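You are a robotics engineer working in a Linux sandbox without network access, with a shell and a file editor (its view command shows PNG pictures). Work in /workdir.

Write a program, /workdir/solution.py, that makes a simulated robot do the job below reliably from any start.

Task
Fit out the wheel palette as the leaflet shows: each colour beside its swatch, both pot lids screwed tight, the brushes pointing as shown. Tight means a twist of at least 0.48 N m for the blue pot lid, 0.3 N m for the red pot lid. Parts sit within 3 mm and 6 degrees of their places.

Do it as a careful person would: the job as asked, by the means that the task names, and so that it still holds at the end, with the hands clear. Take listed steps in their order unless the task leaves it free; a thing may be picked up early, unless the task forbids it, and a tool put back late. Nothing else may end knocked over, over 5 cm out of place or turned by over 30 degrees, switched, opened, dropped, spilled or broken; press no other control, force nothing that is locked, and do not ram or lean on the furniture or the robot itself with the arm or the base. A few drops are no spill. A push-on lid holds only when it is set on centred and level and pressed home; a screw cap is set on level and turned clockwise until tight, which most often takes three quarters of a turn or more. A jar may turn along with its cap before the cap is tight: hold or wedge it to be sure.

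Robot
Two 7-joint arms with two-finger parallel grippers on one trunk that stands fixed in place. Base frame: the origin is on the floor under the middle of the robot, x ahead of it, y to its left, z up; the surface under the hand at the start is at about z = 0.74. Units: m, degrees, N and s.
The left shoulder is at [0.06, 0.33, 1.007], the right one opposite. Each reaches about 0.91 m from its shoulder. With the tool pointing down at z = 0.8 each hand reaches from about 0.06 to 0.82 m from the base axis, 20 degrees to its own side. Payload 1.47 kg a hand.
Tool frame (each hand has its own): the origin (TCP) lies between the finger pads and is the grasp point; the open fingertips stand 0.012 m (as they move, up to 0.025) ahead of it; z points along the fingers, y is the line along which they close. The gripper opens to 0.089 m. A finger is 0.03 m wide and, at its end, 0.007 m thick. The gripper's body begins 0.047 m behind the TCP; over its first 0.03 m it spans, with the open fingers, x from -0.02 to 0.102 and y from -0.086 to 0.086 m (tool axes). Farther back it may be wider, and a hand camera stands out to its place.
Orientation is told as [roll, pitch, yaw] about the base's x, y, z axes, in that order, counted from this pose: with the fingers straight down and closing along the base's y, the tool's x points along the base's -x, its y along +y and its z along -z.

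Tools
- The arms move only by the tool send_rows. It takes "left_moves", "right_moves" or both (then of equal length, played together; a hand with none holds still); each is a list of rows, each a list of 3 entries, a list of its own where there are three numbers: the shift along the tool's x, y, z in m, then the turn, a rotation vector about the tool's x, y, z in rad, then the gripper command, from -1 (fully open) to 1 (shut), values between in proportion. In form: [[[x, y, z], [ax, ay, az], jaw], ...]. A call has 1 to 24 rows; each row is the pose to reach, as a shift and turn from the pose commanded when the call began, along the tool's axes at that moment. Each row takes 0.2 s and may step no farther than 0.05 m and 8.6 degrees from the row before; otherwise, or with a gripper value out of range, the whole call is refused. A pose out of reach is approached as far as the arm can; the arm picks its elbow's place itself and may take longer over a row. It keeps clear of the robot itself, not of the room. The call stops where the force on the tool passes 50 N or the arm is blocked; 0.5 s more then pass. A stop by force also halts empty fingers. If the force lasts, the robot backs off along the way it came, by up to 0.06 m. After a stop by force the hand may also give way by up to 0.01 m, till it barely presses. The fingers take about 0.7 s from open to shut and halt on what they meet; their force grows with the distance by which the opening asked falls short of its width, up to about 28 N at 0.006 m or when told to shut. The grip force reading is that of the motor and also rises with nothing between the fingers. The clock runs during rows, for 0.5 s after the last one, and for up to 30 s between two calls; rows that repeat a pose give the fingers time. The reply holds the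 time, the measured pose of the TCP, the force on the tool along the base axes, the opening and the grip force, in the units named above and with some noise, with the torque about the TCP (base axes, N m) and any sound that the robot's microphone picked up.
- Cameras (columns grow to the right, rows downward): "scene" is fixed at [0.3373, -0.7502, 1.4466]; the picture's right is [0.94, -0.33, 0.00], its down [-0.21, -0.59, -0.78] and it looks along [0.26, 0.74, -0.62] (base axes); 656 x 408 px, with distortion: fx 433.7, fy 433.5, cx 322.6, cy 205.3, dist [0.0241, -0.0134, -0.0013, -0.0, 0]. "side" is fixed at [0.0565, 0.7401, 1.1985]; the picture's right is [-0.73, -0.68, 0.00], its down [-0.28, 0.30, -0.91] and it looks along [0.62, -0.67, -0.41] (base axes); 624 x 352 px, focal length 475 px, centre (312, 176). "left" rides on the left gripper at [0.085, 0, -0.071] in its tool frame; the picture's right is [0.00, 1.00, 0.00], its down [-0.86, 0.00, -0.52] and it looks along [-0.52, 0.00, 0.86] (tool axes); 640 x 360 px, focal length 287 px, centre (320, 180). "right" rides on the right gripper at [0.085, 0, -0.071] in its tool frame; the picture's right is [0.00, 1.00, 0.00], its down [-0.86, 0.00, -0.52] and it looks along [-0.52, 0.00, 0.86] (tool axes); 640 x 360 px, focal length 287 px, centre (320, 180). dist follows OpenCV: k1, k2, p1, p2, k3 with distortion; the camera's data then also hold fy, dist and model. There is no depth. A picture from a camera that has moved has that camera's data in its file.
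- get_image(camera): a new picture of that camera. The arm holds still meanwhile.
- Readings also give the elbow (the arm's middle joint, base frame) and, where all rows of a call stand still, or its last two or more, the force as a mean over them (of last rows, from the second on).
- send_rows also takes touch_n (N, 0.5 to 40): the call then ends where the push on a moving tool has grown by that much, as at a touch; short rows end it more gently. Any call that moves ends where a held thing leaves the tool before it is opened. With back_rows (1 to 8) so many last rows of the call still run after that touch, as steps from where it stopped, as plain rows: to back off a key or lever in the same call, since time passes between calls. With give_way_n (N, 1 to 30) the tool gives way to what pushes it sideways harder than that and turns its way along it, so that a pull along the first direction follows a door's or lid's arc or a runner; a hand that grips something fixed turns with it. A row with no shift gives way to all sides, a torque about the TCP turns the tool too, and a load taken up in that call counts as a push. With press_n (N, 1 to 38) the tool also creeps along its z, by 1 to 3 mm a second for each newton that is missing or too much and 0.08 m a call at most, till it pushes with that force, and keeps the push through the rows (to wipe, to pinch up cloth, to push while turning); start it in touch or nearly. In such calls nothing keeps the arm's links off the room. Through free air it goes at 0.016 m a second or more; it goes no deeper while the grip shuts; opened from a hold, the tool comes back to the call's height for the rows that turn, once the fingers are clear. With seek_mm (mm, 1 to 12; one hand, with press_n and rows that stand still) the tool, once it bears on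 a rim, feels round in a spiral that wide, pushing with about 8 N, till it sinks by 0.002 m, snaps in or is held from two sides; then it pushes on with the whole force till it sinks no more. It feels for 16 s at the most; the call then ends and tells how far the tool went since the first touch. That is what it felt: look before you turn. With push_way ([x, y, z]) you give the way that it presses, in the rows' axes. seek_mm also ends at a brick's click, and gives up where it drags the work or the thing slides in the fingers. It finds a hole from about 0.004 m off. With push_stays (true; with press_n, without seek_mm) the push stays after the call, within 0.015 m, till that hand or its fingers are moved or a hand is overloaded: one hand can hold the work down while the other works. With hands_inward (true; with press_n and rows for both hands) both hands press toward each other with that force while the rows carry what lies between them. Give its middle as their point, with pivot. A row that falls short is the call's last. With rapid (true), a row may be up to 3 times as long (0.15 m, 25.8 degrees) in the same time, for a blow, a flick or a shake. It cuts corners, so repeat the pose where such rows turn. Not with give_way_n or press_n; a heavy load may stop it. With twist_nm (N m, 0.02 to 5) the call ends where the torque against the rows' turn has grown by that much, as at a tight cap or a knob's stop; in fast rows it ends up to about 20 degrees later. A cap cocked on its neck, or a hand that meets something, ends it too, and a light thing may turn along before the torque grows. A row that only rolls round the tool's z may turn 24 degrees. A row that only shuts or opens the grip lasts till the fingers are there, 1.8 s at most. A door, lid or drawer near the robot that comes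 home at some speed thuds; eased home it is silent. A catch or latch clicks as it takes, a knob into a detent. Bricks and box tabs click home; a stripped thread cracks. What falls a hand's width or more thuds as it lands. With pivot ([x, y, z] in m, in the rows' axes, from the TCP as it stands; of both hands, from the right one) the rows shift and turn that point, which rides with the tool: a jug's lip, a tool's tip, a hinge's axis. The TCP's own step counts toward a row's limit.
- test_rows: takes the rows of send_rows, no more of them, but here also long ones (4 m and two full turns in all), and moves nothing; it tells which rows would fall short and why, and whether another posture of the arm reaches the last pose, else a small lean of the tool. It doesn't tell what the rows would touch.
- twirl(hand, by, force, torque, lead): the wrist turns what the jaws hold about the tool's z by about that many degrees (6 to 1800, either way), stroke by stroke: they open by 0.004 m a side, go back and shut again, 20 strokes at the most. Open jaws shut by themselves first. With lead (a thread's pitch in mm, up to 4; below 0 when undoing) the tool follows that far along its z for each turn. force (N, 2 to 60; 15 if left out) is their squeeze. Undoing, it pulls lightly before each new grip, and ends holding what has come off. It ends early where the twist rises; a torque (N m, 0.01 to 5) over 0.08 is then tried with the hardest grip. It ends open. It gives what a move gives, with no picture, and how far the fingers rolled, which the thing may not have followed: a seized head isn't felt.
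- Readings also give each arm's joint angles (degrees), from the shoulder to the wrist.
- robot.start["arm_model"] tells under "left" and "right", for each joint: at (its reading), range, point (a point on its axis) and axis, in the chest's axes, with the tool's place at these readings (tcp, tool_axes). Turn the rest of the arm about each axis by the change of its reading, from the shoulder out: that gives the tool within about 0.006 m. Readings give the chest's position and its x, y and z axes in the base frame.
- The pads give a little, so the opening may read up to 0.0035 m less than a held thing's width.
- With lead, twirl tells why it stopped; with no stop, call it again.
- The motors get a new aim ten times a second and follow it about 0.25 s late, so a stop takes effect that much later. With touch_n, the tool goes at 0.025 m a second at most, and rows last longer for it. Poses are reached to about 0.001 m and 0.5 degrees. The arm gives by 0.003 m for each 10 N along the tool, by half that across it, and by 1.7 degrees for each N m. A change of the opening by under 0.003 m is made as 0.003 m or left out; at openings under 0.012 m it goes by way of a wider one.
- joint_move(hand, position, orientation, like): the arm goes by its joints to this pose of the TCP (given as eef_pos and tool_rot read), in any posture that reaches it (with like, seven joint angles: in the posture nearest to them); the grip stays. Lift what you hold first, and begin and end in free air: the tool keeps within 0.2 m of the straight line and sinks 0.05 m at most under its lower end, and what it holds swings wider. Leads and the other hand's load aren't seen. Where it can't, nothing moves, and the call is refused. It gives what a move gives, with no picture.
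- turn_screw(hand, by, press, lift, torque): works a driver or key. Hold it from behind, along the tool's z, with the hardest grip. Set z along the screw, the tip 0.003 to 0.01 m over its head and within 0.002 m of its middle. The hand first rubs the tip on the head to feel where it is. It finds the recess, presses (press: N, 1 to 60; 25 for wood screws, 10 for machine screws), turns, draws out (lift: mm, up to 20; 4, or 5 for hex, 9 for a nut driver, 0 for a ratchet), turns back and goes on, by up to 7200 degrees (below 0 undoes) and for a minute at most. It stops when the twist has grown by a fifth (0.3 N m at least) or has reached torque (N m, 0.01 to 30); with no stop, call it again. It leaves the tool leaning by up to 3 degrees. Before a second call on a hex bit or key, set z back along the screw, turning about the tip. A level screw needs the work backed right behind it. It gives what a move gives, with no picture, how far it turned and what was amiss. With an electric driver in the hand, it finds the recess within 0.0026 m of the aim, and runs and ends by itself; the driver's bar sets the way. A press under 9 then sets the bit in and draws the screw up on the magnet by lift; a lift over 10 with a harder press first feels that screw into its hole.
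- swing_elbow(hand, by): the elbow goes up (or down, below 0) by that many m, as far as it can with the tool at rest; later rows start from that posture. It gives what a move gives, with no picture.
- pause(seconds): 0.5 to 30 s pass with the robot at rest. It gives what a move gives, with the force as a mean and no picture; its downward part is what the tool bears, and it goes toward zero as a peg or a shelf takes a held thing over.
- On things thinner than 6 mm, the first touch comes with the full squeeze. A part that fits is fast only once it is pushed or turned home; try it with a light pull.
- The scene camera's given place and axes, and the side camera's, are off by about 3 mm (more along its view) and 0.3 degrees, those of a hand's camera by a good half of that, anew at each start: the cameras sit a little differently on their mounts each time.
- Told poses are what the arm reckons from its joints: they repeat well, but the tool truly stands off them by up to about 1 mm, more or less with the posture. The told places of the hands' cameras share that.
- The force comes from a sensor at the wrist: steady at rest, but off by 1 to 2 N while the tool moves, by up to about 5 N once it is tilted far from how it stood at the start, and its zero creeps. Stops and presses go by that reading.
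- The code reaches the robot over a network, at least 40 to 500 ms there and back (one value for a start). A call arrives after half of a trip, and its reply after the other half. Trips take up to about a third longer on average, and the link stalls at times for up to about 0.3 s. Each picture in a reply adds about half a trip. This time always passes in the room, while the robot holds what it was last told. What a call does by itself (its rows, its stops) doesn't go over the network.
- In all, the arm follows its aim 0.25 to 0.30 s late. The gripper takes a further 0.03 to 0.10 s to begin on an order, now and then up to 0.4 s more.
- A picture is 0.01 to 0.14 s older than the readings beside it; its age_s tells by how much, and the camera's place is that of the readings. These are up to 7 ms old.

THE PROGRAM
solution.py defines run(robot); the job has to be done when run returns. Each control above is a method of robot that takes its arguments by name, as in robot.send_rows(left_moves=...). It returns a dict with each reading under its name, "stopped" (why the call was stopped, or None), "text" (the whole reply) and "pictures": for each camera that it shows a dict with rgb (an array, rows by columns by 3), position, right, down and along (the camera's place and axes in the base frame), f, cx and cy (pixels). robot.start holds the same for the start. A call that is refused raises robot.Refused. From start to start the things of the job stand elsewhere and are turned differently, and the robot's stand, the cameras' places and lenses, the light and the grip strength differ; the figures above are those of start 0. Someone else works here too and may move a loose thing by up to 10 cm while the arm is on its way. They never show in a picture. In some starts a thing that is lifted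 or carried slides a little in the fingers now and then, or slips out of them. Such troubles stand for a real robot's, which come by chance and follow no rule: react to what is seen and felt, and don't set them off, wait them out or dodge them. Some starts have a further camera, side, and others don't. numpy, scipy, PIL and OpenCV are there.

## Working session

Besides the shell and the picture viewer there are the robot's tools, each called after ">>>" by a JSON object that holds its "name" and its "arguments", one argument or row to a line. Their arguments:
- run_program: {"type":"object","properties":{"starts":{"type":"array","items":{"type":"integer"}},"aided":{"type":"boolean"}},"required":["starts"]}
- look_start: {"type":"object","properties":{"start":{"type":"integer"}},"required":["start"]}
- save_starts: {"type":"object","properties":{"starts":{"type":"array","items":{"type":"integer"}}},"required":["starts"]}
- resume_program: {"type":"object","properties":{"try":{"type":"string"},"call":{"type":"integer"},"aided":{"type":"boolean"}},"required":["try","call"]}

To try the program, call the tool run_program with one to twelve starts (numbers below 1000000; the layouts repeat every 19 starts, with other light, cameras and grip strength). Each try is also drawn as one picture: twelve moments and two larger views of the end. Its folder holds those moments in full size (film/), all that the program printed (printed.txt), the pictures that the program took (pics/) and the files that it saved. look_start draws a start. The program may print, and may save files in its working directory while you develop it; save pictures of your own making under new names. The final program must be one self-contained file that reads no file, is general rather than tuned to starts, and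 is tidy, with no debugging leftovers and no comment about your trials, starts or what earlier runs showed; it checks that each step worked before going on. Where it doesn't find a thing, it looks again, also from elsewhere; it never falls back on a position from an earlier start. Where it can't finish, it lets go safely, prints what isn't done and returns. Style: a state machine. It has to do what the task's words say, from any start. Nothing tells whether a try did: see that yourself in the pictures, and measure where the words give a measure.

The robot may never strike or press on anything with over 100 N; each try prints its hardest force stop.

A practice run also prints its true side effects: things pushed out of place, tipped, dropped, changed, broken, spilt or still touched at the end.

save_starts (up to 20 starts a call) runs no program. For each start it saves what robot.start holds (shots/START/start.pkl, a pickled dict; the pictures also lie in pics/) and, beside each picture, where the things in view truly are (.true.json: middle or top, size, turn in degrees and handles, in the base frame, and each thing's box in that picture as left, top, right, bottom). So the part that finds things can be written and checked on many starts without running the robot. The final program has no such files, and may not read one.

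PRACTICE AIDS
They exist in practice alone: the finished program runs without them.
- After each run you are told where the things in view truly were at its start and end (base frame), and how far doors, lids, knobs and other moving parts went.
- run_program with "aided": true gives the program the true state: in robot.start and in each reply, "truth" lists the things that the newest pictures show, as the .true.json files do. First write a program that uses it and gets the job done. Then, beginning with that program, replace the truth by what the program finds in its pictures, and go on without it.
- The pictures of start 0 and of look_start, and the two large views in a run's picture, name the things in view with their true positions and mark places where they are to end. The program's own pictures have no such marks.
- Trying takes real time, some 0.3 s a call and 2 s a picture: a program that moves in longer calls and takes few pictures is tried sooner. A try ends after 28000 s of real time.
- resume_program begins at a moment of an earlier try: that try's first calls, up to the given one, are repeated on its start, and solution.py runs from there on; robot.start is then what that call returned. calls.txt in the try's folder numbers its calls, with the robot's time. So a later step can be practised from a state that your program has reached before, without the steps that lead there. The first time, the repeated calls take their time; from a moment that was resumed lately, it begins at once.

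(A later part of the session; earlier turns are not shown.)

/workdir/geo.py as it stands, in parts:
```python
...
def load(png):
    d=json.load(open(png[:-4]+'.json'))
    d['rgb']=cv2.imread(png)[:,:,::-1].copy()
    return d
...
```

View /workdir/v/m.png

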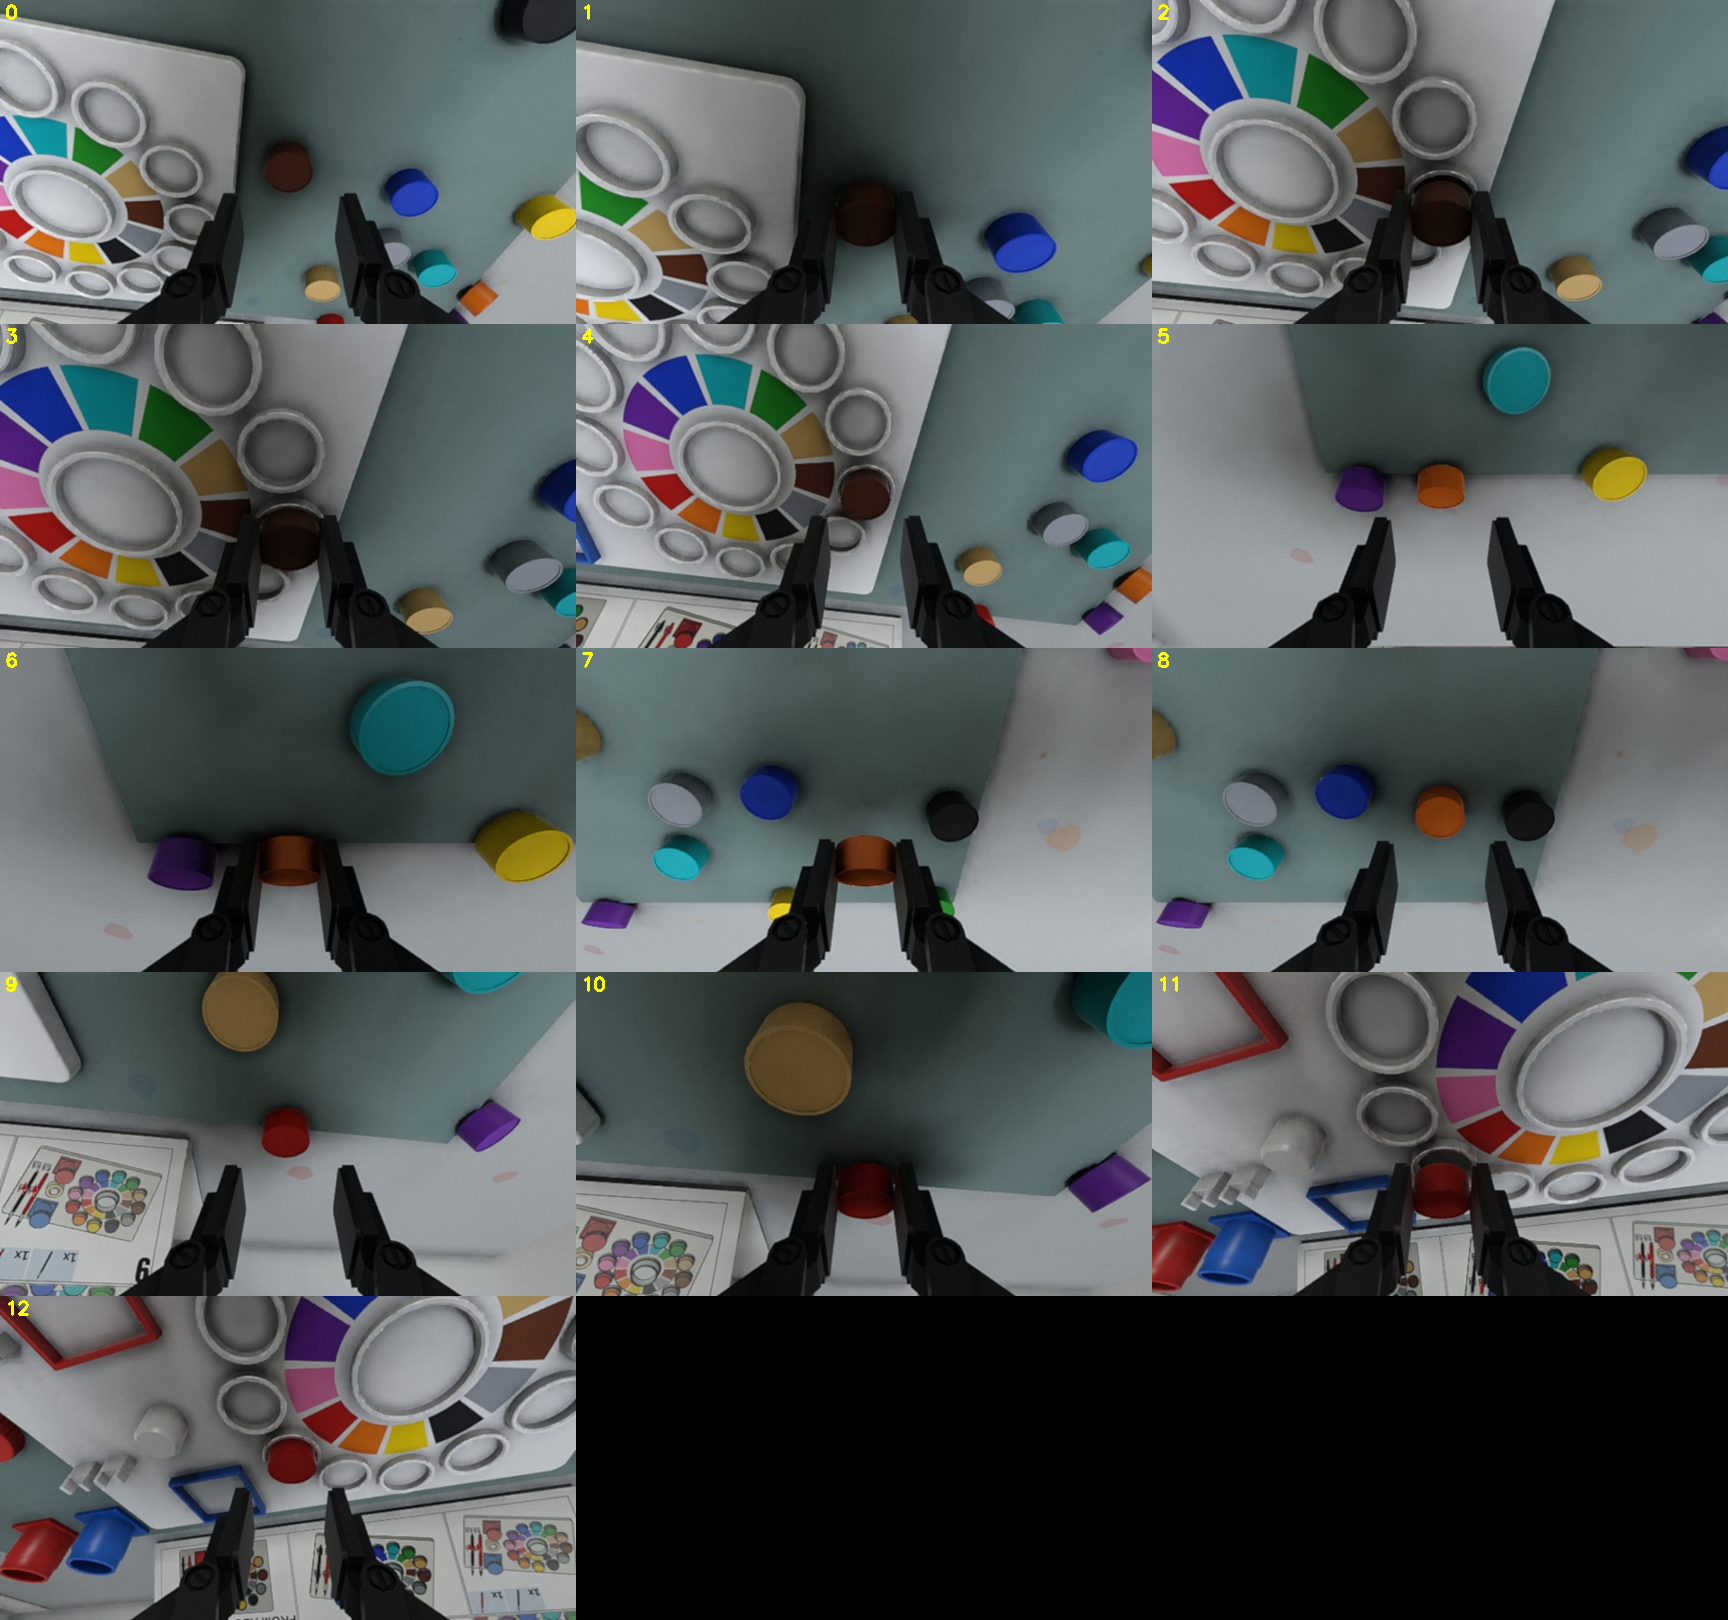

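View /workdir/start0/pics/000_scene.png

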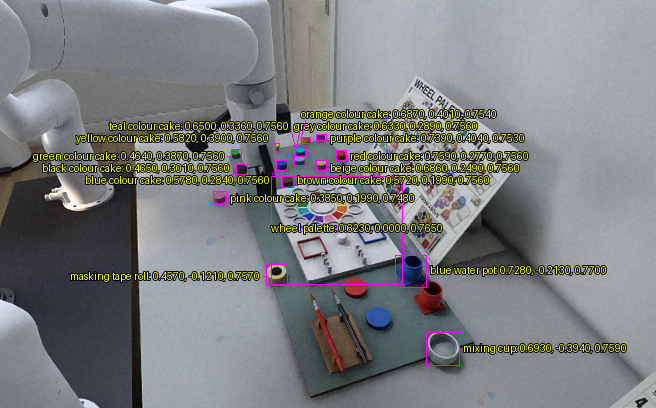

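```bash
cd /workdir; mkdir -p src old; cp solution.py old/explore009.py
cat > src/a_base.py <<'EOF'
"""Fit out the wheel palette: colour cakes, mixing cup, pots, lids, tape roll and brushes.

The hand cameras find the palette and the parts by fitting their outlines. One part after
the other is then grasped, carried, seated by touch and checked in a picture.
Lengths are in metres and angles in degrees; a pose is a 4 x 4 matrix in the base frame.
"""
import enum
from dataclasses import dataclass, field

import cv2
import numpy as np
from scipy.spatial.transform import Rotation

# ---------------------------------------------------------------------------- geometry

UP = np.array([0.0, 0.0, 1.0])
TOOL_DOWN = np.diag([-1.0, 1.0, -1.0, 1.0])


def unit(vectors):
    return vectors / (np.linalg.norm(vectors, axis=-1, keepdims=True) + 1e-12)


def dot(a, b):
    return np.sum(a * b, axis=-1)


def angle_between(a, b):
    return np.degrees(np.arccos(np.clip(dot(unit(a), unit(b)), -1, 1)))


def heading(angle):
    """Level unit vectors at these angles from the x axis."""
    angle = np.radians(angle)
    return np.stack([np.cos(angle), np.sin(angle), np.zeros_like(angle)], axis=-1)


def shift(x=0.0, y=0.0, z=0.0):
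    pose = np.eye(4)
    pose[:3, 3] = x, y, z
    return pose


def turn(vector):
    """The pose that is turned by this rotation vector."""
    pose = np.eye(4)
    pose[:3, :3] = Rotation.from_rotvec(np.radians(vector)).as_matrix()
    return pose


def rotation_of(pose):
    """The rotation vector of a pose."""
    return np.degrees(Rotation.from_matrix(pose[:3, :3]).as_rotvec())


def difference(start, end):
    """Shift and rotation vector from one pose to another, along the axes of the first."""
    step = np.linalg.inv(start) @ end
    return step[:3, 3], rotation_of(step)


def apply(pose, points):
    return np.asarray(points) @ pose[:3, :3].T + pose[:3, 3]


def about(point, motion):
    """A motion that is made about this point instead of the origin."""
    return shift(*point) @ motion @ shift(*-np.asarray(point))


def swing(start, end):
    """The shortest turn that takes one direction into another."""
    return turn(unit(np.cross(start, end)) * angle_between(start, end))


def raised(pose, height):
    return shift(z=height) @ pose


def grid(*axes):
    return np.stack(np.meshgrid(*axes, indexing="ij"), axis=-1).reshape(-1, len(axes))

EOF
cat > src/d_arm.py <<'EOF'

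# ---------------------------------------------------------------------------- arms

FULL_OPENING = 0.0888
UPPER_ARM, FOREARM, FOREARM_KINK = 0.2977, 0.3512, 12.75
WRIST_OFFSET, HAND_LENGTH = 0.076, 0.247
SHOULDER = (0.06, 0.33, 1.007)
WORK_REACH = 0.632
ROWS_PER_CALL = 20


def fingertip(opening):
    """How far the fingertips stand ahead of the TCP at this opening."""
    return np.sqrt(0.055 ** 2 - (opening / 2 - 0.0089) ** 2) - 0.03


class Arm:
    """One arm with its gripper and camera. `aim` follows the pose that the robot was told."""

    def __init__(self, robot, side):
        self.robot, self.side = robot, side
        self.sign = 1 if side == "left" else -1
        self.shoulder = np.multiply(SHOULDER, (1, self.sign, 1))
        self.reply = robot.start
        self.aim = self.pose
        self.opening = FULL_OPENING
        self.lens = Lens()

    def reading(self, name):
        return np.array(self.reply[f"{self.side}_{name}"], float)

    @property
    def pose(self):
        rotation = Rotation.from_euler("xyz", self.reading("tool_rot"), degrees=True)
        return shift(*self.reading("eef_pos")) @ turn(rotation.as_rotvec(degrees=True)) @ TOOL_DOWN

    @property
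    def width(self):
        return float(self.reading("width"))

    def _wrist(self, position, axis):
        """The arm's stretch, the wrist's bend and the two tool directions that roll counts from."""
        line = position - HAND_LENGTH * axis - self.shoulder
        wrist = line - WRIST_OFFSET * unit(line - dot(line, axis)[..., None] * axis)
        stretch = np.linalg.norm(wrist, axis=-1)
        cosine = (stretch ** 2 + FOREARM ** 2 - UPPER_ARM ** 2) / (2 * stretch * FOREARM)
        dip = np.arccos(np.clip(cosine, -1, 1)) - np.arcsin(wrist[..., 2] / stretch)
        dip = (dip + np.radians(FOREARM_KINK))[..., None]
        outward = unit(line * (1, 1, 0))
        forearm = outward * np.cos(dip) - UP * np.sin(dip)
        ahead = unit(forearm - dot(forearm, axis)[..., None] * axis)
        bend = angle_between(forearm, axis) * np.sign(dot(ahead, outward))
        return stretch, bend, ahead, self.sign * np.cross(ahead, axis)

    def posture(self, poses):
        """Stretch, wrist bend and roll; the last joint stops near rolls of 0 and 360."""
        stretch, bend, ahead, aside = self._wrist(poses[..., :3, 3], poses[..., :3, 2])
        facing = -poses[..., :3, 0]
        return stretch, bend, np.degrees(np.arctan2(dot(facing, aside), dot(facing, ahead))) % 360

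    def compose(self, position, roll, axis=-UP):
        """The tool pose with this TCP, roll and finger direction."""
        position = np.asarray(position, float)
        _, _, ahead, aside = self._wrist(position, axis)
        across = -np.cos(np.radians(roll)) * ahead - np.sin(np.radians(roll)) * aside
        pose = shift(*position)
        pose[:3, :3] = np.column_stack([across, np.cross(axis, across), axis])
        return pose

    def strain(self, poses):
        """How awkward these poses are for the arm; infinite where it can't take them."""
        stretch, bend, roll = self.posture(poses)
        spare = np.minimum(roll, 360 - roll) * np.sin(np.radians(bend))
        cost = (np.maximum(stretch - 0.605, 0) / 0.02) ** 2
        cost = cost + (np.maximum(30 - spare, 0) / 15) ** 2 + (np.maximum(30 - bend, 0) / 12) ** 2
        return np.where((stretch < WORK_REACH) & (bend > 14) & (spare > 11), cost, np.inf)

    def path(self, goal, stride=0.045):
        """Poses along the straight line to the goal; the roll goes the way that the wrist allows."""
        start = self.aim
        felt = self.reading("joint angles")[6] + 180
        first = felt + (self.posture(start)[2] - felt + 180) % 360 - 180
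        last = self.posture(goal)[2]
        if abs((last - first + 180) % 360 - 180) < 10:
            last = first + (last - first + 180) % 360 - 180

        def poses(count):
            return [self.compose((1 - k) * start[:3, 3] + k * goal[:3, 3], (1 - k) * first + k * last,
                                 unit((1 - k) * start[:3, 2] + k * goal[:3, 2]))
                    for k in np.linspace(0, 1, count + 1)]

        trial = poses(12)
        steps = np.linalg.norm([difference(a, b) for a, b in zip(trial, trial[1:])], axis=2)
        return poses(max(1, int(np.ceil(12 * np.max(steps / (stride, 7.8))))))[1:]

    def follow(self, poses, **options):
        """Play these poses as rows. Tells whether the last one was reached without a stop."""
        jaw = float(np.clip(1 - 2 * self.opening / FULL_OPENING, -1, 1))
        for first in range(0, len(poses), ROWS_PER_CALL):
            batch = poses[first:first + ROWS_PER_CALL]
            steps = [difference(self.aim, pose) for pose in batch]
            rows = [[move.tolist(), np.radians(spin).tolist(), jaw] for move, spin in steps]
            self.reply = self.robot.send_rows(**{f"{self.side}_moves": rows}, **options)
            trace(self, batch, options)  # dbg
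            miss, twist = np.linalg.norm(difference(batch[-1], self.pose), axis=1)
            if self.reply["stopped"] or miss > 0.005 or twist > 3:
                self.aim = self.pose
                return False
            self.aim = batch[-1]
        return True

    def move(self, goal, stride=0.045, **options):
        return self.follow(self.path(goal, stride), **options)

    def settle_at(self, goal, **options):
        """Move through free air and come to rest; the reading then corrects the drift of `aim`."""
        if not self.follow(self.path(goal) + [goal, goal], **options):
            return False
        move, spin = difference(self.aim, self.pose)
        self.aim = self.aim @ shift(*0.4 * move) @ turn(0.4 * spin)
        return True

    def set_opening(self, opening):
        self.opening = min(opening, FULL_OPENING)
        self.follow([self.aim])

    def look(self):
        picture = self.robot.get_image(camera=self.side)["pictures"][self.side]
        record(self, picture)  # dbg
        return View(picture, self.lens, self.pose, self.width)

    def viewpoint(self, point, roll, height):
        """A pose from which the camera looks down on the point, or the nearest one in reach."""
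        position = np.array([point[0], point[1], height])
        position += (0.06 - 0.3 * (height - point[2])) * -self.compose(position, roll)[:3, 0]
        while self.posture(self.compose(position, roll))[0] > WORK_REACH - 0.01:
            position -= 0.005 * unit((position - self.shoulder) * (1, 1, 0))
        return self.compose(position, roll)

    def park(self):
        self.move(raised(self.aim, max(0.0, 0.9 - self.aim[2, 3])))
        self.move(self.compose((0.3, 0.6 * self.sign, 1.0), 45))

EOF
cat > src/z_dbg.py <<'EOF'

import pickle as _pickle
_LOG = open('trace.txt', 'w')
_REC = []


def trace(arm, batch, options):
    r = arm.reply
    s = arm.side
    miss, tw = difference(batch[-1], arm.pose)
    st, bend, roll = arm.posture(arm.pose)
    j = r[s + '_joint angles']
    extra = {k: v for k, v in r.items() if not (k.startswith(('left', 'right', 'chest', 'stopped')) or k in ('text', 'time_s', 'pictures', 'truth'))}
    print(f"  {r['time_s']:7.1f} {s[0]} n{len(batch)} {r[s+'_eef_pos']} {r[s+'_tool_rot']} miss {np.round((arm.pose-batch[-1])[:3,3]*1e3,1)} {np.linalg.norm(tw):.1f} F{r[s+'_ft_force']} M{r[s+'_moment']} w{r[s+'_width']} {r[s+'_finger_force']} st{st:.3f} j6 {j[5]}/{bend:.0f} j7 {j[6]}/{roll-180:.0f} j5 {j[4]}",
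          options or '', (r['stopped'] or '')[:150], extra or '', file=_LOG, flush=True)


def record(arm, picture):
    _REC.append(dict(side=arm.side, pose=arm.pose, width=arm.width, cam={k: v for k, v in picture.items() if k != 'rgb'}))
    print('  picture', len(_REC) - 1, arm.side, file=_LOG, flush=True)
    _pickle.dump(_REC, open('views.pkl', 'wb'))


def note(*a):
    print(*a, file=_LOG, flush=True)
EOF
cat > build.py <<'EOF'
import sys,glob,re
final='--final' in sys.argv
extra=[a for a in sys.argv[1:] if not a.startswith('--')]
files=sorted(glob.glob('/workdir/src/[a-y]_*.py'))
txt=''.join(open(f).read() for f in files)
if final:
    txt=''.join(l for l in txt.splitlines(True) if not l.rstrip().endswith('# dbg'))
else:
    open('/workdir/lib.py','w').write(txt+'\n\ndef trace(*a): pass\ndef record(*a): pass\ndef note(*a): pass\n')
    txt+=open('/workdir/src/z_dbg.py').read()
for e in extra: txt+='\n'+open(e).read()
if '--lib' not in sys.argv: open('/workdir/solution.py','w').write(txt.rstrip()+'\n')
compile(txt,'s','exec'); print(len(txt.splitlines()),'lines')
EOF
cat > old/collect.py <<'EOF'
class Lens: pass
def View(*a): return None
def run(robot):
    L,R=Arm(robot,'left'),Arm(robot,'right')
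    pal=[t for t in robot.start['truth'] if 'palette' in t['name']] if isinstance(robot.start['truth'],list) else None
    c=np.array(pal[0]['centre'])
    R.park(); 
    def P(x,y,yaw,z=0.97): return shift(x,y,z)@turn(UP*yaw)@TOOL_DOWN
    for arm,poses in ((L,[(0.42,0.30,25),(0.62,0.33,90),(0.62,0.17,90),(0.56,0.02,70),(0.45,0.02,-10)]),(R,[(0.42,-0.42,-40),(0.62,-0.50,-90),(0.62,-0.33,-90),(0.60,-0.15,-80),(0.45,-0.15,-5)])):
        for p in poses:
            arm.settle_at(P(*p)); arm.look()
        for roll in (25,140,255):
            arm.settle_at(arm.viewpoint(c,roll,0.90)); arm.look()
        arm.park()
EOF
python build.py old/collect.py; python - <<'EOF'
import pickle
for s in range(0,59,1):
    st=pickle.load(open(f'/workdir/shots/{s}/start.pkl','rb'))
    if s<19: print(s,st['left_eef_pos'],st['left_tool_rot'],st['right_eef_pos'],st['right_tool_rot'],st['chest position'],st['left_joint angles'][6],st['right_joint angles'][6])
print({k:v for k,v in st['pictures']['left'].items() if k!='rgb'})
EOF
grep -n "truth" runs/00*/printed.txt | head -3 | cut -c1-300
```

```text
265 lines
0 [0.4044, 0.2247, 1.0876] [0.0, 0.0, 0.0] [0.4419, -0.1366, 1.0248] [0.0, 0.0, 0.0] [-0.0001, -0.0, 1.007] -156.9 -149.1
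1 [0.4155, 0.2038, 1.0743] [0.0, 0.1, 0.1] [0.4254, -0.1818, 1.0069] [0.0, 0.0, 0.1] [-0.0001, 0.0, 1.007] -155.4 -139.2
2 [0.3788, 0.1013, 1.0756] [-0.1, 0.0, 0.0] [0.3982, -0.2348, 1.088] [0.1, -0.1, 0.1] [0.0, 0.0001, 1.0068] -142.5 -139.1
3 [0.425, 0.1821, 1.0585] [0.0, 0.1, 0.0] [0.437, -0.1522, 1.0593] [0.0, -0.1, 0.0] [0.0001, 0.0001, 1.0069] -154.0 -140.0
4 [0.4018, 0.5384, 1.0899] [0.0, 0.0, 0.0] [0.4052, -0.3154, 1.0975] [0.0, 0.0, 0.0] [0.0001, 0.0001, 1.007] 149.0 -145.2
5 [0.4382, 0.1486, 1.0512] [0.0, 0.0, 0.1] [0.4345, -0.1605, 1.0205] [0.0, 0.0, 0.0] [0.0002, 0.0001, 1.0069] -151.9 -140.6
6 [0.4198, 0.1945, 1.0888] [0.0, 0.0, 0.1] [0.4311, -0.1679, 1.0568] [0.0, 0.0, -0.1] [-0.0002, 0.0001, 1.007] -155.0 -139.3
7 [0.3752, 0.1116, 1.0794] [0.0, 0.0, 0.1] [0.416, -0.2028, 1.0557] [-0.1, -0.1, 0.1] [0.0, 0.0001, 1.0068] -138.4 -138.7
8 [0.4764, 0.2262, 0.9912] [0.0, 0.0, 0.1] [0.4226, -0.1886, 1.0747] [0.0, 0.0, 0.0] [-0.0, 0.0, 1.0071] -151.5 -139.4
9 [0.4602, 0.6561, 1.0771] [0.0, 0.0, 0.0] [0.4289, -0.1731, 1.0636] [0.0, -0.1, 0.1] [0.0002, -0.0001, 1.007] 139.5 -139.3
10 [0.4618, 0.6537, 1.0679] [0.0, 0.0, 0.0] [0.4236, -0.1864, 1.0656] [0.3, 0.1, 0.0] [0.0001, -0.0, 1.007] 140.0 -139.3
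11 [0.4735, 0.247, 1.0188] [0.0, 0.0, 0.0] [0.4435, -0.1319, 1.0238] [0.0, 0.0, 0.0] [0.0, 0.0, 1.007] -145.7 -149.0
12 [0.4524, 0.0971, 1.0442] [0.0, 0.0, 0.0] [0.4151, -0.2046, 1.0322] [0.0, 0.0, 0.0] [0.0, 0.0, 1.0071] -149.5 -138.6
13 [0.4378, 0.1502, 1.0538] [0.0, 0.0, 0.0] [0.4624, -0.2593, 1.015] [0.0, 0.0, 0.0] [0.0, 0.0002, 1.007] -152.0 -142.8
14 [0.3786, 0.0982, 1.097] [0.0, 0.0, 0.0] [0.2954, -0.6542, 1.0155] [0.0, 0.0, 0.1] [-0.0001, 0.0, 1.007] -142.5 122.9
15 [0.4734, 0.2627, 1.0975] [0.0, 0.0, 0.0] [0.4511, -0.1038, 0.9895] [0.0, -0.1, 0.0] [0.0002, 0.0002, 1.0071] -149.6 -149.9
16 [0.4403, 0.1432, 0.9953] [0.0, 0.0, 0.0] [0.4247, -0.1842, 1.0283] [0.0, 0.1, -0.2] [-0.0, 0.0001, 1.0067] -151.8 -139.3
17 [0.4086, 0.2182, 1.066] [0.0, 0.0, 0.1] [0.5551, -0.2247, 0.9883] [0.0, 0.0, 0.0] [-0.0, -0.0001, 1.007] -156.2 -141.0
18 [0.4112, 0.2131, 1.0341] [0.0, 0.1, 0.0] [0.439, -0.1485, 0.9899] [0.2, 0.0, -0.1] [0.0001, 0.0001, 1.0068] -155.7 -141.9
{'position': array([0.3287, 0.2084, 1.1269]), 'right': array([ 3.0e-04,  1.0e+00, -1.1e-03]), 'down': array([8.553e-01, 4.000e-04, 5.181e-01]), 'along': array([ 0.5181, -0.001 , -0.8553]), 'f': 287.4, 'cx': 320.0, 'cy': 180.0, 'age_s': 0.043}
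runs/002_start0/printed.txt:5:dict_keys(['stopped', 'text', 'time_s', 'left_eef_pos', 'left_tool_rot', 'left_ft_force', 'left_moment', 'left_width', 'left_finger_force', 'left_joint angles', 'left_elbow', 'right_eef_pos', 'right_tool_rot', 'right_ft_force', 'right_moment', 'right_width', 'right_fing
runs/002_start0/printed.txt:25:dict_keys(['stopped', 'text', 'taken', 'truth', 'pictures']) taken
```

```bash
cd /workdir; sed -i "s/pal=\[t for t in robot.start\['truth'\].*/T=robot.start['truth']; T=T['things'] if isinstance(T,dict) else T; pal=[t for t in T if 'palette' in t['name']]/" old/collect.py; python build.py old/collect.py
```

```text
265 lines
```

>>> {"name": "run_program", "arguments": {
  "starts": [2,8],
  "aided": true
}}

```text
start 2: the program ran to its end; ended at 70 s after 40 calls; force stops 0; side effects: none; picture: runs/010_start2/film.png
truly, at the start (base frame, m): wheel palette middle [0.62, -0.197, 0.765], turned -90.0 degrees; green colour cake middle [0.459, 0.03, 0.756], turned 30.0 degrees; pink colour cake middle [0.514, 0.115, 0.756], turned 129.0 degrees; black colour cake middle [0.478, -0.051, 0.756], turned -17.0 degrees; yellow colour cake middle [0.576, 0.189, 0.756], turned -123.0 degrees; blue colour cake middle [0.745, 0.091, 0.756], turned -81.0 degrees; brown colour cake middle [0.678, 0.109, 0.756], turned 56.0 degrees; red colour cake middle [0.58, 0.074, 0.756], turned -6.0 degrees; grey colour cake middle [0.651, 0.177, 0.756], turned 103.0 degrees; teal colour cake middle [0.649, 0.042, 0.756], turned 84.0 degrees; orange colour cake middle [0.765, 0.154, 0.753], turned -14.0 degrees; beige colour cake middle [0.706, 0.171, 0.756], turned -134.0 degrees; purple colour cake middle [0.698, 0.026, 0.756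], turned 90.0 degrees; mixing cup middle [0.727, -0.557, 0.759], turned 90.0 degrees; masking tape roll middle [0.437, -0.392, 0.756], turned -125.0 degrees; blue water pot middle [0.726, -0.41, 0.77], turned -90.0 degrees
truly, at the end (base frame, m): wheel palette middle [0.62, -0.197, 0.765], turned -90.0 degrees; green colour cake middle [0.459, 0.03, 0.756], turned 30.0 degrees; pink colour cake middle [0.514, 0.115, 0.756], turned 129.0 degrees; black colour cake middle [0.478, -0.051, 0.756], turned -17.0 degrees; yellow colour cake middle [0.576, 0.189, 0.756], turned -123.0 degrees; blue colour cake middle [0.745, 0.091, 0.756], turned -81.0 degrees; brown colour cake middle [0.678, 0.109, 0.756], turned 56.0 degrees; red colour cake middle [0.58, 0.074, 0.756], turned -6.0 degrees; grey colour cake middle [0.651, 0.177, 0.756], turned 103.0 degrees; teal colour cake middle [0.649, 0.042, 0.756], turned 84.0 degrees; orange colour cake middle [0.765, 0.154, 0.753], turned -14.0 degrees; beige colour cake middle [0.706, 0.171, 0.756], turned -134.0 degrees; purple colour cake middle [0.698, 0.026, 0.756], turned 90.0 degrees; mixing cup middle [0.727, -0.557, 0.759], turned 90.0 degrees; masking tape roll middle [0.437, -0.392, 0.756], turned -125.0 degrees; blue water pot middle [0.726, -0.41, 0.77], turned -90.0 degrees

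start 8: the program ran to its end; ended at 65 s after 40 calls; force stops 0; side effects: none; picture: runs/010_start8/film.png
truly, at the start (base frame, m): wheel palette middle [0.648, -0.041, 0.765], turned 86.0 degrees; green colour cake middle [0.549, 0.353, 0.753], turned 88.0 degrees; pink colour cake middle [0.437, 0.285, 0.754], turned -158.0 degrees; black colour cake middle [0.373, 0.123, 0.748], turned -146.0 degrees; yellow colour cake middle [0.573, 0.253, 0.756], turned -132.0 degrees; blue colour cake middle [0.696, 0.356, 0.752], turned 158.0 degrees; brown colour cake middle [0.563, 0.173, 0.756], turned 90.0 degrees; red colour cake middle [0.772, 0.334, 0.753], turned 99.0 degrees; grey colour cake middle [0.605, 0.316, 0.756], turned 82.0 degrees; teal colour cake middle [0.633, 0.173, 0.756], turned 90.0 degrees; orange colour cake middle [0.755, 0.208, 0.756], turned 100.0 degrees; beige colour cake middle [0.653, 0.295, 0.756], turned 85.0 degrees; purple colour cake middle [0.703, 0.173, 0.756], turned 90.0 degrees; mixing cup middle [0.729, -0.441, 0.759], turned -97.0 degrees; masking tape roll middle [0.426, -0.225, 0.753], turned 164.0 degrees; blue water pot middle [0.728, -0.263, 0.77], turned -90.0 degrees
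truly, at the end (base frame, m): wheel palette middle [0.648, -0.041, 0.765], turned 86.0 degrees; green colour cake middle [0.549, 0.353, 0.753], turned 88.0 degrees; pink colour cake middle [0.437, 0.285, 0.754], turned -158.0 degrees; black colour cake middle [0.373, 0.123, 0.748], turned -146.0 degrees; yellow colour cake middle [0.573, 0.253, 0.756], turned -132.0 degrees; blue colour cake middle [0.696, 0.356, 0.752], turned 158.0 degrees; brown colour cake middle [0.563, 0.173, 0.756], turned 90.0 degrees; red colour cake middle [0.772, 0.334, 0.753], turned 99.0 degrees; grey colour cake middle [0.605, 0.316, 0.756], turned 82.0 degrees; teal colour cake middle [0.633, 0.173, 0.756], turned 90.0 degrees; orange colour cake middle [0.755, 0.208, 0.756], turned 100.0 degrees; beige colour cake middle [0.653, 0.295, 0.756], turned 85.0 degrees; purple colour cake middle [0.703, 0.173, 0.756], turned 90.0 degrees; mixing cup middle [0.729, -0.441, 0.759], turned -97.0 degrees; masking tape roll middle [0.426, -0.225, 0.753], turned 164.0 degrees; blue water pot middle [0.728, -0.263, 0.77], turned -90.0 degrees
```

```bash
cd /workdir; ls runs; cat runs/*start8/trace.txt | cut -c1-220
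```

```text
002_start0
003_start0
004_start0
005_start0
006_start0
009_start0
010_start2
010_start8
      0.8 r n1 [0.4225, -0.1887, 1.0746] [0.0, 0.0, 0.0] miss [-0.1 -0.1 -0.1] 0.0 F[-0.1, 0.0, -0.1] M[0.0, -0.02, 0.0] w0.0887 0.0 st0.444 j6 84.6/80 j7 -139.4/-159 j5 -20.8   
      4.3 r n14 [0.3001, -0.6004, 0.9997] [-0.1, 0.4, -93.3] miss [ 0.1 -0.4 -0.3] 0.4 F[-0.1, 0.4, 0.4] M[-0.04, -0.02, 0.01] w0.0887 0.0 st0.374 j6 86.2/69 j7 -97.8/-135 j5 -40.7   
      6.1 l n6 [0.4199, 0.3003, 0.9702] [0.0, -0.2, 25.0] miss [-0.1  0.3  0.2] 0.2 F[-0.2, -0.4, -0.3] M[0.06, -0.04, -0.01] w0.0887 0.0 st0.353 j6 69.6/64 j7 -127.4/-150 j5 -26.2   
  picture 0 left
      9.1 l n11 [0.6201, 0.3298, 0.9699] [0.2, 0.0, 90.0] miss [ 0.1 -0.2 -0.1] 0.2 F[-0.1, 0.0, -0.2] M[0.0, -0.02, 0.0] w0.0887 0.1 st0.529 j6 73.7/69 j7 -107.5/-90 j5 26.9   
  picture 1 left
     11.1 l n6 [0.6201, 0.1698, 0.9697] [-0.2, 0.1, 89.9] miss [ 0.1 -0.2 -0.3] 0.2 F[-0.6, -0.1, -0.4] M[0.01, -0.1, -0.01] w0.0887 0.0 st0.547 j6 75.7/70 j7 -92.3/-74 j5 29.7   
  picture 2 left
     13.0 l n6 [0.5596, 0.0194, 0.9698] [0.0, 0.0, 70.1] miss [-0.4 -0.6 -0.2] 0.1 F[-0.2, 0.0, -0.5] M[-0.01, -0.03, -0.01] w0.0887 0.1 st0.554 j6 75.4/71 j7 -94.2/-78 j5 26.6   
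  picture 3 left
     16.4 l n13 [0.4499, 0.0204, 0.9704] [0.0, 0.2, -10.2] miss [-0.1  0.4  0.4] 0.3 F[-0.1, -0.1, -0.1] M[0.01, -0.03, -0.01] w0.0887 0.1 st0.472 j6 65.1/65 j7 -155.9/-152 j5 5.6   
  picture 4 left
     18.6 l n7 [0.6378, -0.0256, 0.9001] [0.0, -0.2, -6.8] miss [ 0.3 -0.5  0.1] 0.3 F[-0.1, -0.1, -0.2] M[0.01, -0.03, -0.01] w0.0887 0.1 st0.618 j6 77.5/74 j7 -167.1/-155 j5 28.1   
  picture 5 left
     22.8 l n17 [0.6426, -0.022, 0.9006] [0.0, -0.1, 108.8] miss [0.5 0.4 0.6] 0.1 F[-0.6, -0.2, -0.2] M[0.03, -0.1, 0.0] w0.0887 0.0 st0.621 j6 82.6/75 j7 -56.1/-40 j5 41.3   
  picture 6 left
     26.9 l n17 [0.6253, -0.0488, 0.9001] [0.1, 0.0, -138.8] miss [-0.1 -0.1  0.1] 0.1 F[-0.2, 0.0, 0.0] M[-0.01, -0.03, 0.0] w0.0887 0.0 st0.620 j6 86.3/74 j7 55.7/75 j5 52.0   
  picture 7 left
     27.9 l n1 [0.6253, -0.0488, 0.9002] [0.1, 0.0, -138.8] miss [-0.  -0.1  0.2] 0.1 F[0.0, -0.3, -0.2] M[0.04, -0.01, -0.01] w0.0887 0.0 st0.620 j6 86.3/74 j7 55.7/75 j5 52.0   
     32.7 l n20 [0.3408, 0.5157, 0.9872] [0.1, 0.3, 105.7] miss [-1.6  0.3  0.2] 0.3 F[-0.4, 0.0, 0.0] M[0.0, -0.08, 0.0] w0.0887 0.0 st0.347 j6 69.4/68 j7 -119.6/-108 j5 12.9   
     34.1 l n3 [0.2986, 0.5998, 0.9997] [0.3, 0.1, 93.5] miss [-1.4 -0.2 -0.3] 0.3 F[-0.6, -0.1, 0.0] M[0.0, -0.12, -0.01] w0.0887 0.1 st0.373 j6 69.9/69 j7 -143.9/-135 j5 9.7   
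     36.5 r n9 [0.4203, -0.4201, 0.9694] [0.0, 0.0, -40.1] miss [ 0.3 -0.1 -0.6] 0.1 F[0.1, 0.1, 0.1] M[-0.01, 0.01, 0.0] w0.0887 0.2 st0.362 j6 77.3/63 j7 -120.3/-154 j5 -38.8   
  picture 8 right
     39.1 r n9 [0.6199, -0.5, 0.9707] [0.0, 0.0, -90.1] miss [-0.1  0.   0.7] 0.1 F[0.3, 0.1, 0.0] M[0.0, 0.04, 0.0] w0.0887 0.0 st0.551 j6 78.9/71 j7 -85.5/-107 j5 -35.6   
  picture 9 right
     41.0 r n6 [0.6195, -0.3298, 0.9703] [0.0, 0.0, -90.1] miss [-0.5  0.2  0.3] 0.1 F[0.1, 0.1, 0.0] M[-0.02, 0.0, 0.01] w0.0887 0.0 st0.527 j6 76.0/68 j7 -68.4/-90 j5 -33.4   
  picture 10 right
     43.2 r n7 [0.5995, -0.15, 0.9701] [0.0, 0.1, -79.8] miss [-0.5  0.   0.1] 0.2 F[0.2, 0.0, 0.1] M[0.01, 0.03, 0.01] w0.0887 0.0 st0.536 j6 77.2/69 j7 -60.0/-82 j5 -34.7   
  picture 11 right
     46.4 r n12 [0.4498, -0.1499, 0.9698] [0.0, 0.0, -4.8] miss [-0.2  0.1 -0.2] 0.2 F[0.1, 0.1, 0.0] M[0.0, 0.01, 0.01] w0.0887 0.1 st0.411 j6 77.2/63 j7 -117.8/-150 j5 -40.8   
  picture 12 right
     48.8 r n8 [0.6679, -0.0416, 0.8994] [-0.2, -0.1, 0.4] miss [ 0.4 -1.  -0.6] 0.2 F[0.0, 0.0, 0.2] M[0.0, 0.0, 0.01] w0.0887 0.1 st0.613 j6 85.9/73 j7 -134.0/-155 j5 -53.5   
  picture 13 right
     53.0 r n17 [0.6401, -0.0589, 0.8997] [0.1, 0.1, -114.9] miss [-0.  -0.1 -0.3] 0.1 F[0.2, 0.3, 0.1] M[-0.04, 0.03, 0.0] w0.0887 0.1 st0.581 j6 76.1/67 j7 -19.4/-40 j5 -40.9   
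  picture 14 right
     57.1 r n17 [0.6349, -0.0267, 0.9002] [0.0, 0.0, 132.9] miss [-0.3 -0.4  0.2] 0.1 F[0.1, 0.0, 0.0] M[-0.01, 0.02, 0.01] w0.0887 0.1 st0.591 j6 78.2/69 j7 95.2/75 j5 -42.5   
  picture 15 right
     58.1 r n1 [0.6349, -0.0267, 0.9002] [0.0, 0.0, 132.9] miss [-0.2 -0.2  0.1] 0.0 F[0.2, 0.0, 0.1] M[0.01, 0.02, 0.01] w0.0887 0.0 st0.591 j6 78.2/69 j7 95.1/75 j5 -42.5   
     63.5 r n20 [0.3436, -0.5243, 0.9871] [0.0, -0.2, -107.1] miss [-0.1  0.9  0.1] 0.3 F[0.2, 0.2, 0.3] M[-0.02, 0.03, 0.0] w0.0887 0.0 st0.351 j6 105.8/67 j7 -54.0/-107 j5 -56.5   
     64.8 r n3 [0.2993, -0.5994, 1.0003] [0.0, 0.0, -93.5] miss [-0.7  0.6  0.3] 0.1 F[-0.1, 0.0, 0.3] M[0.0, -0.01, 0.01] w0.0887 0.0 st0.372 j6 114.0/69 j7 -78.5/-135 j5 -60.6   
```

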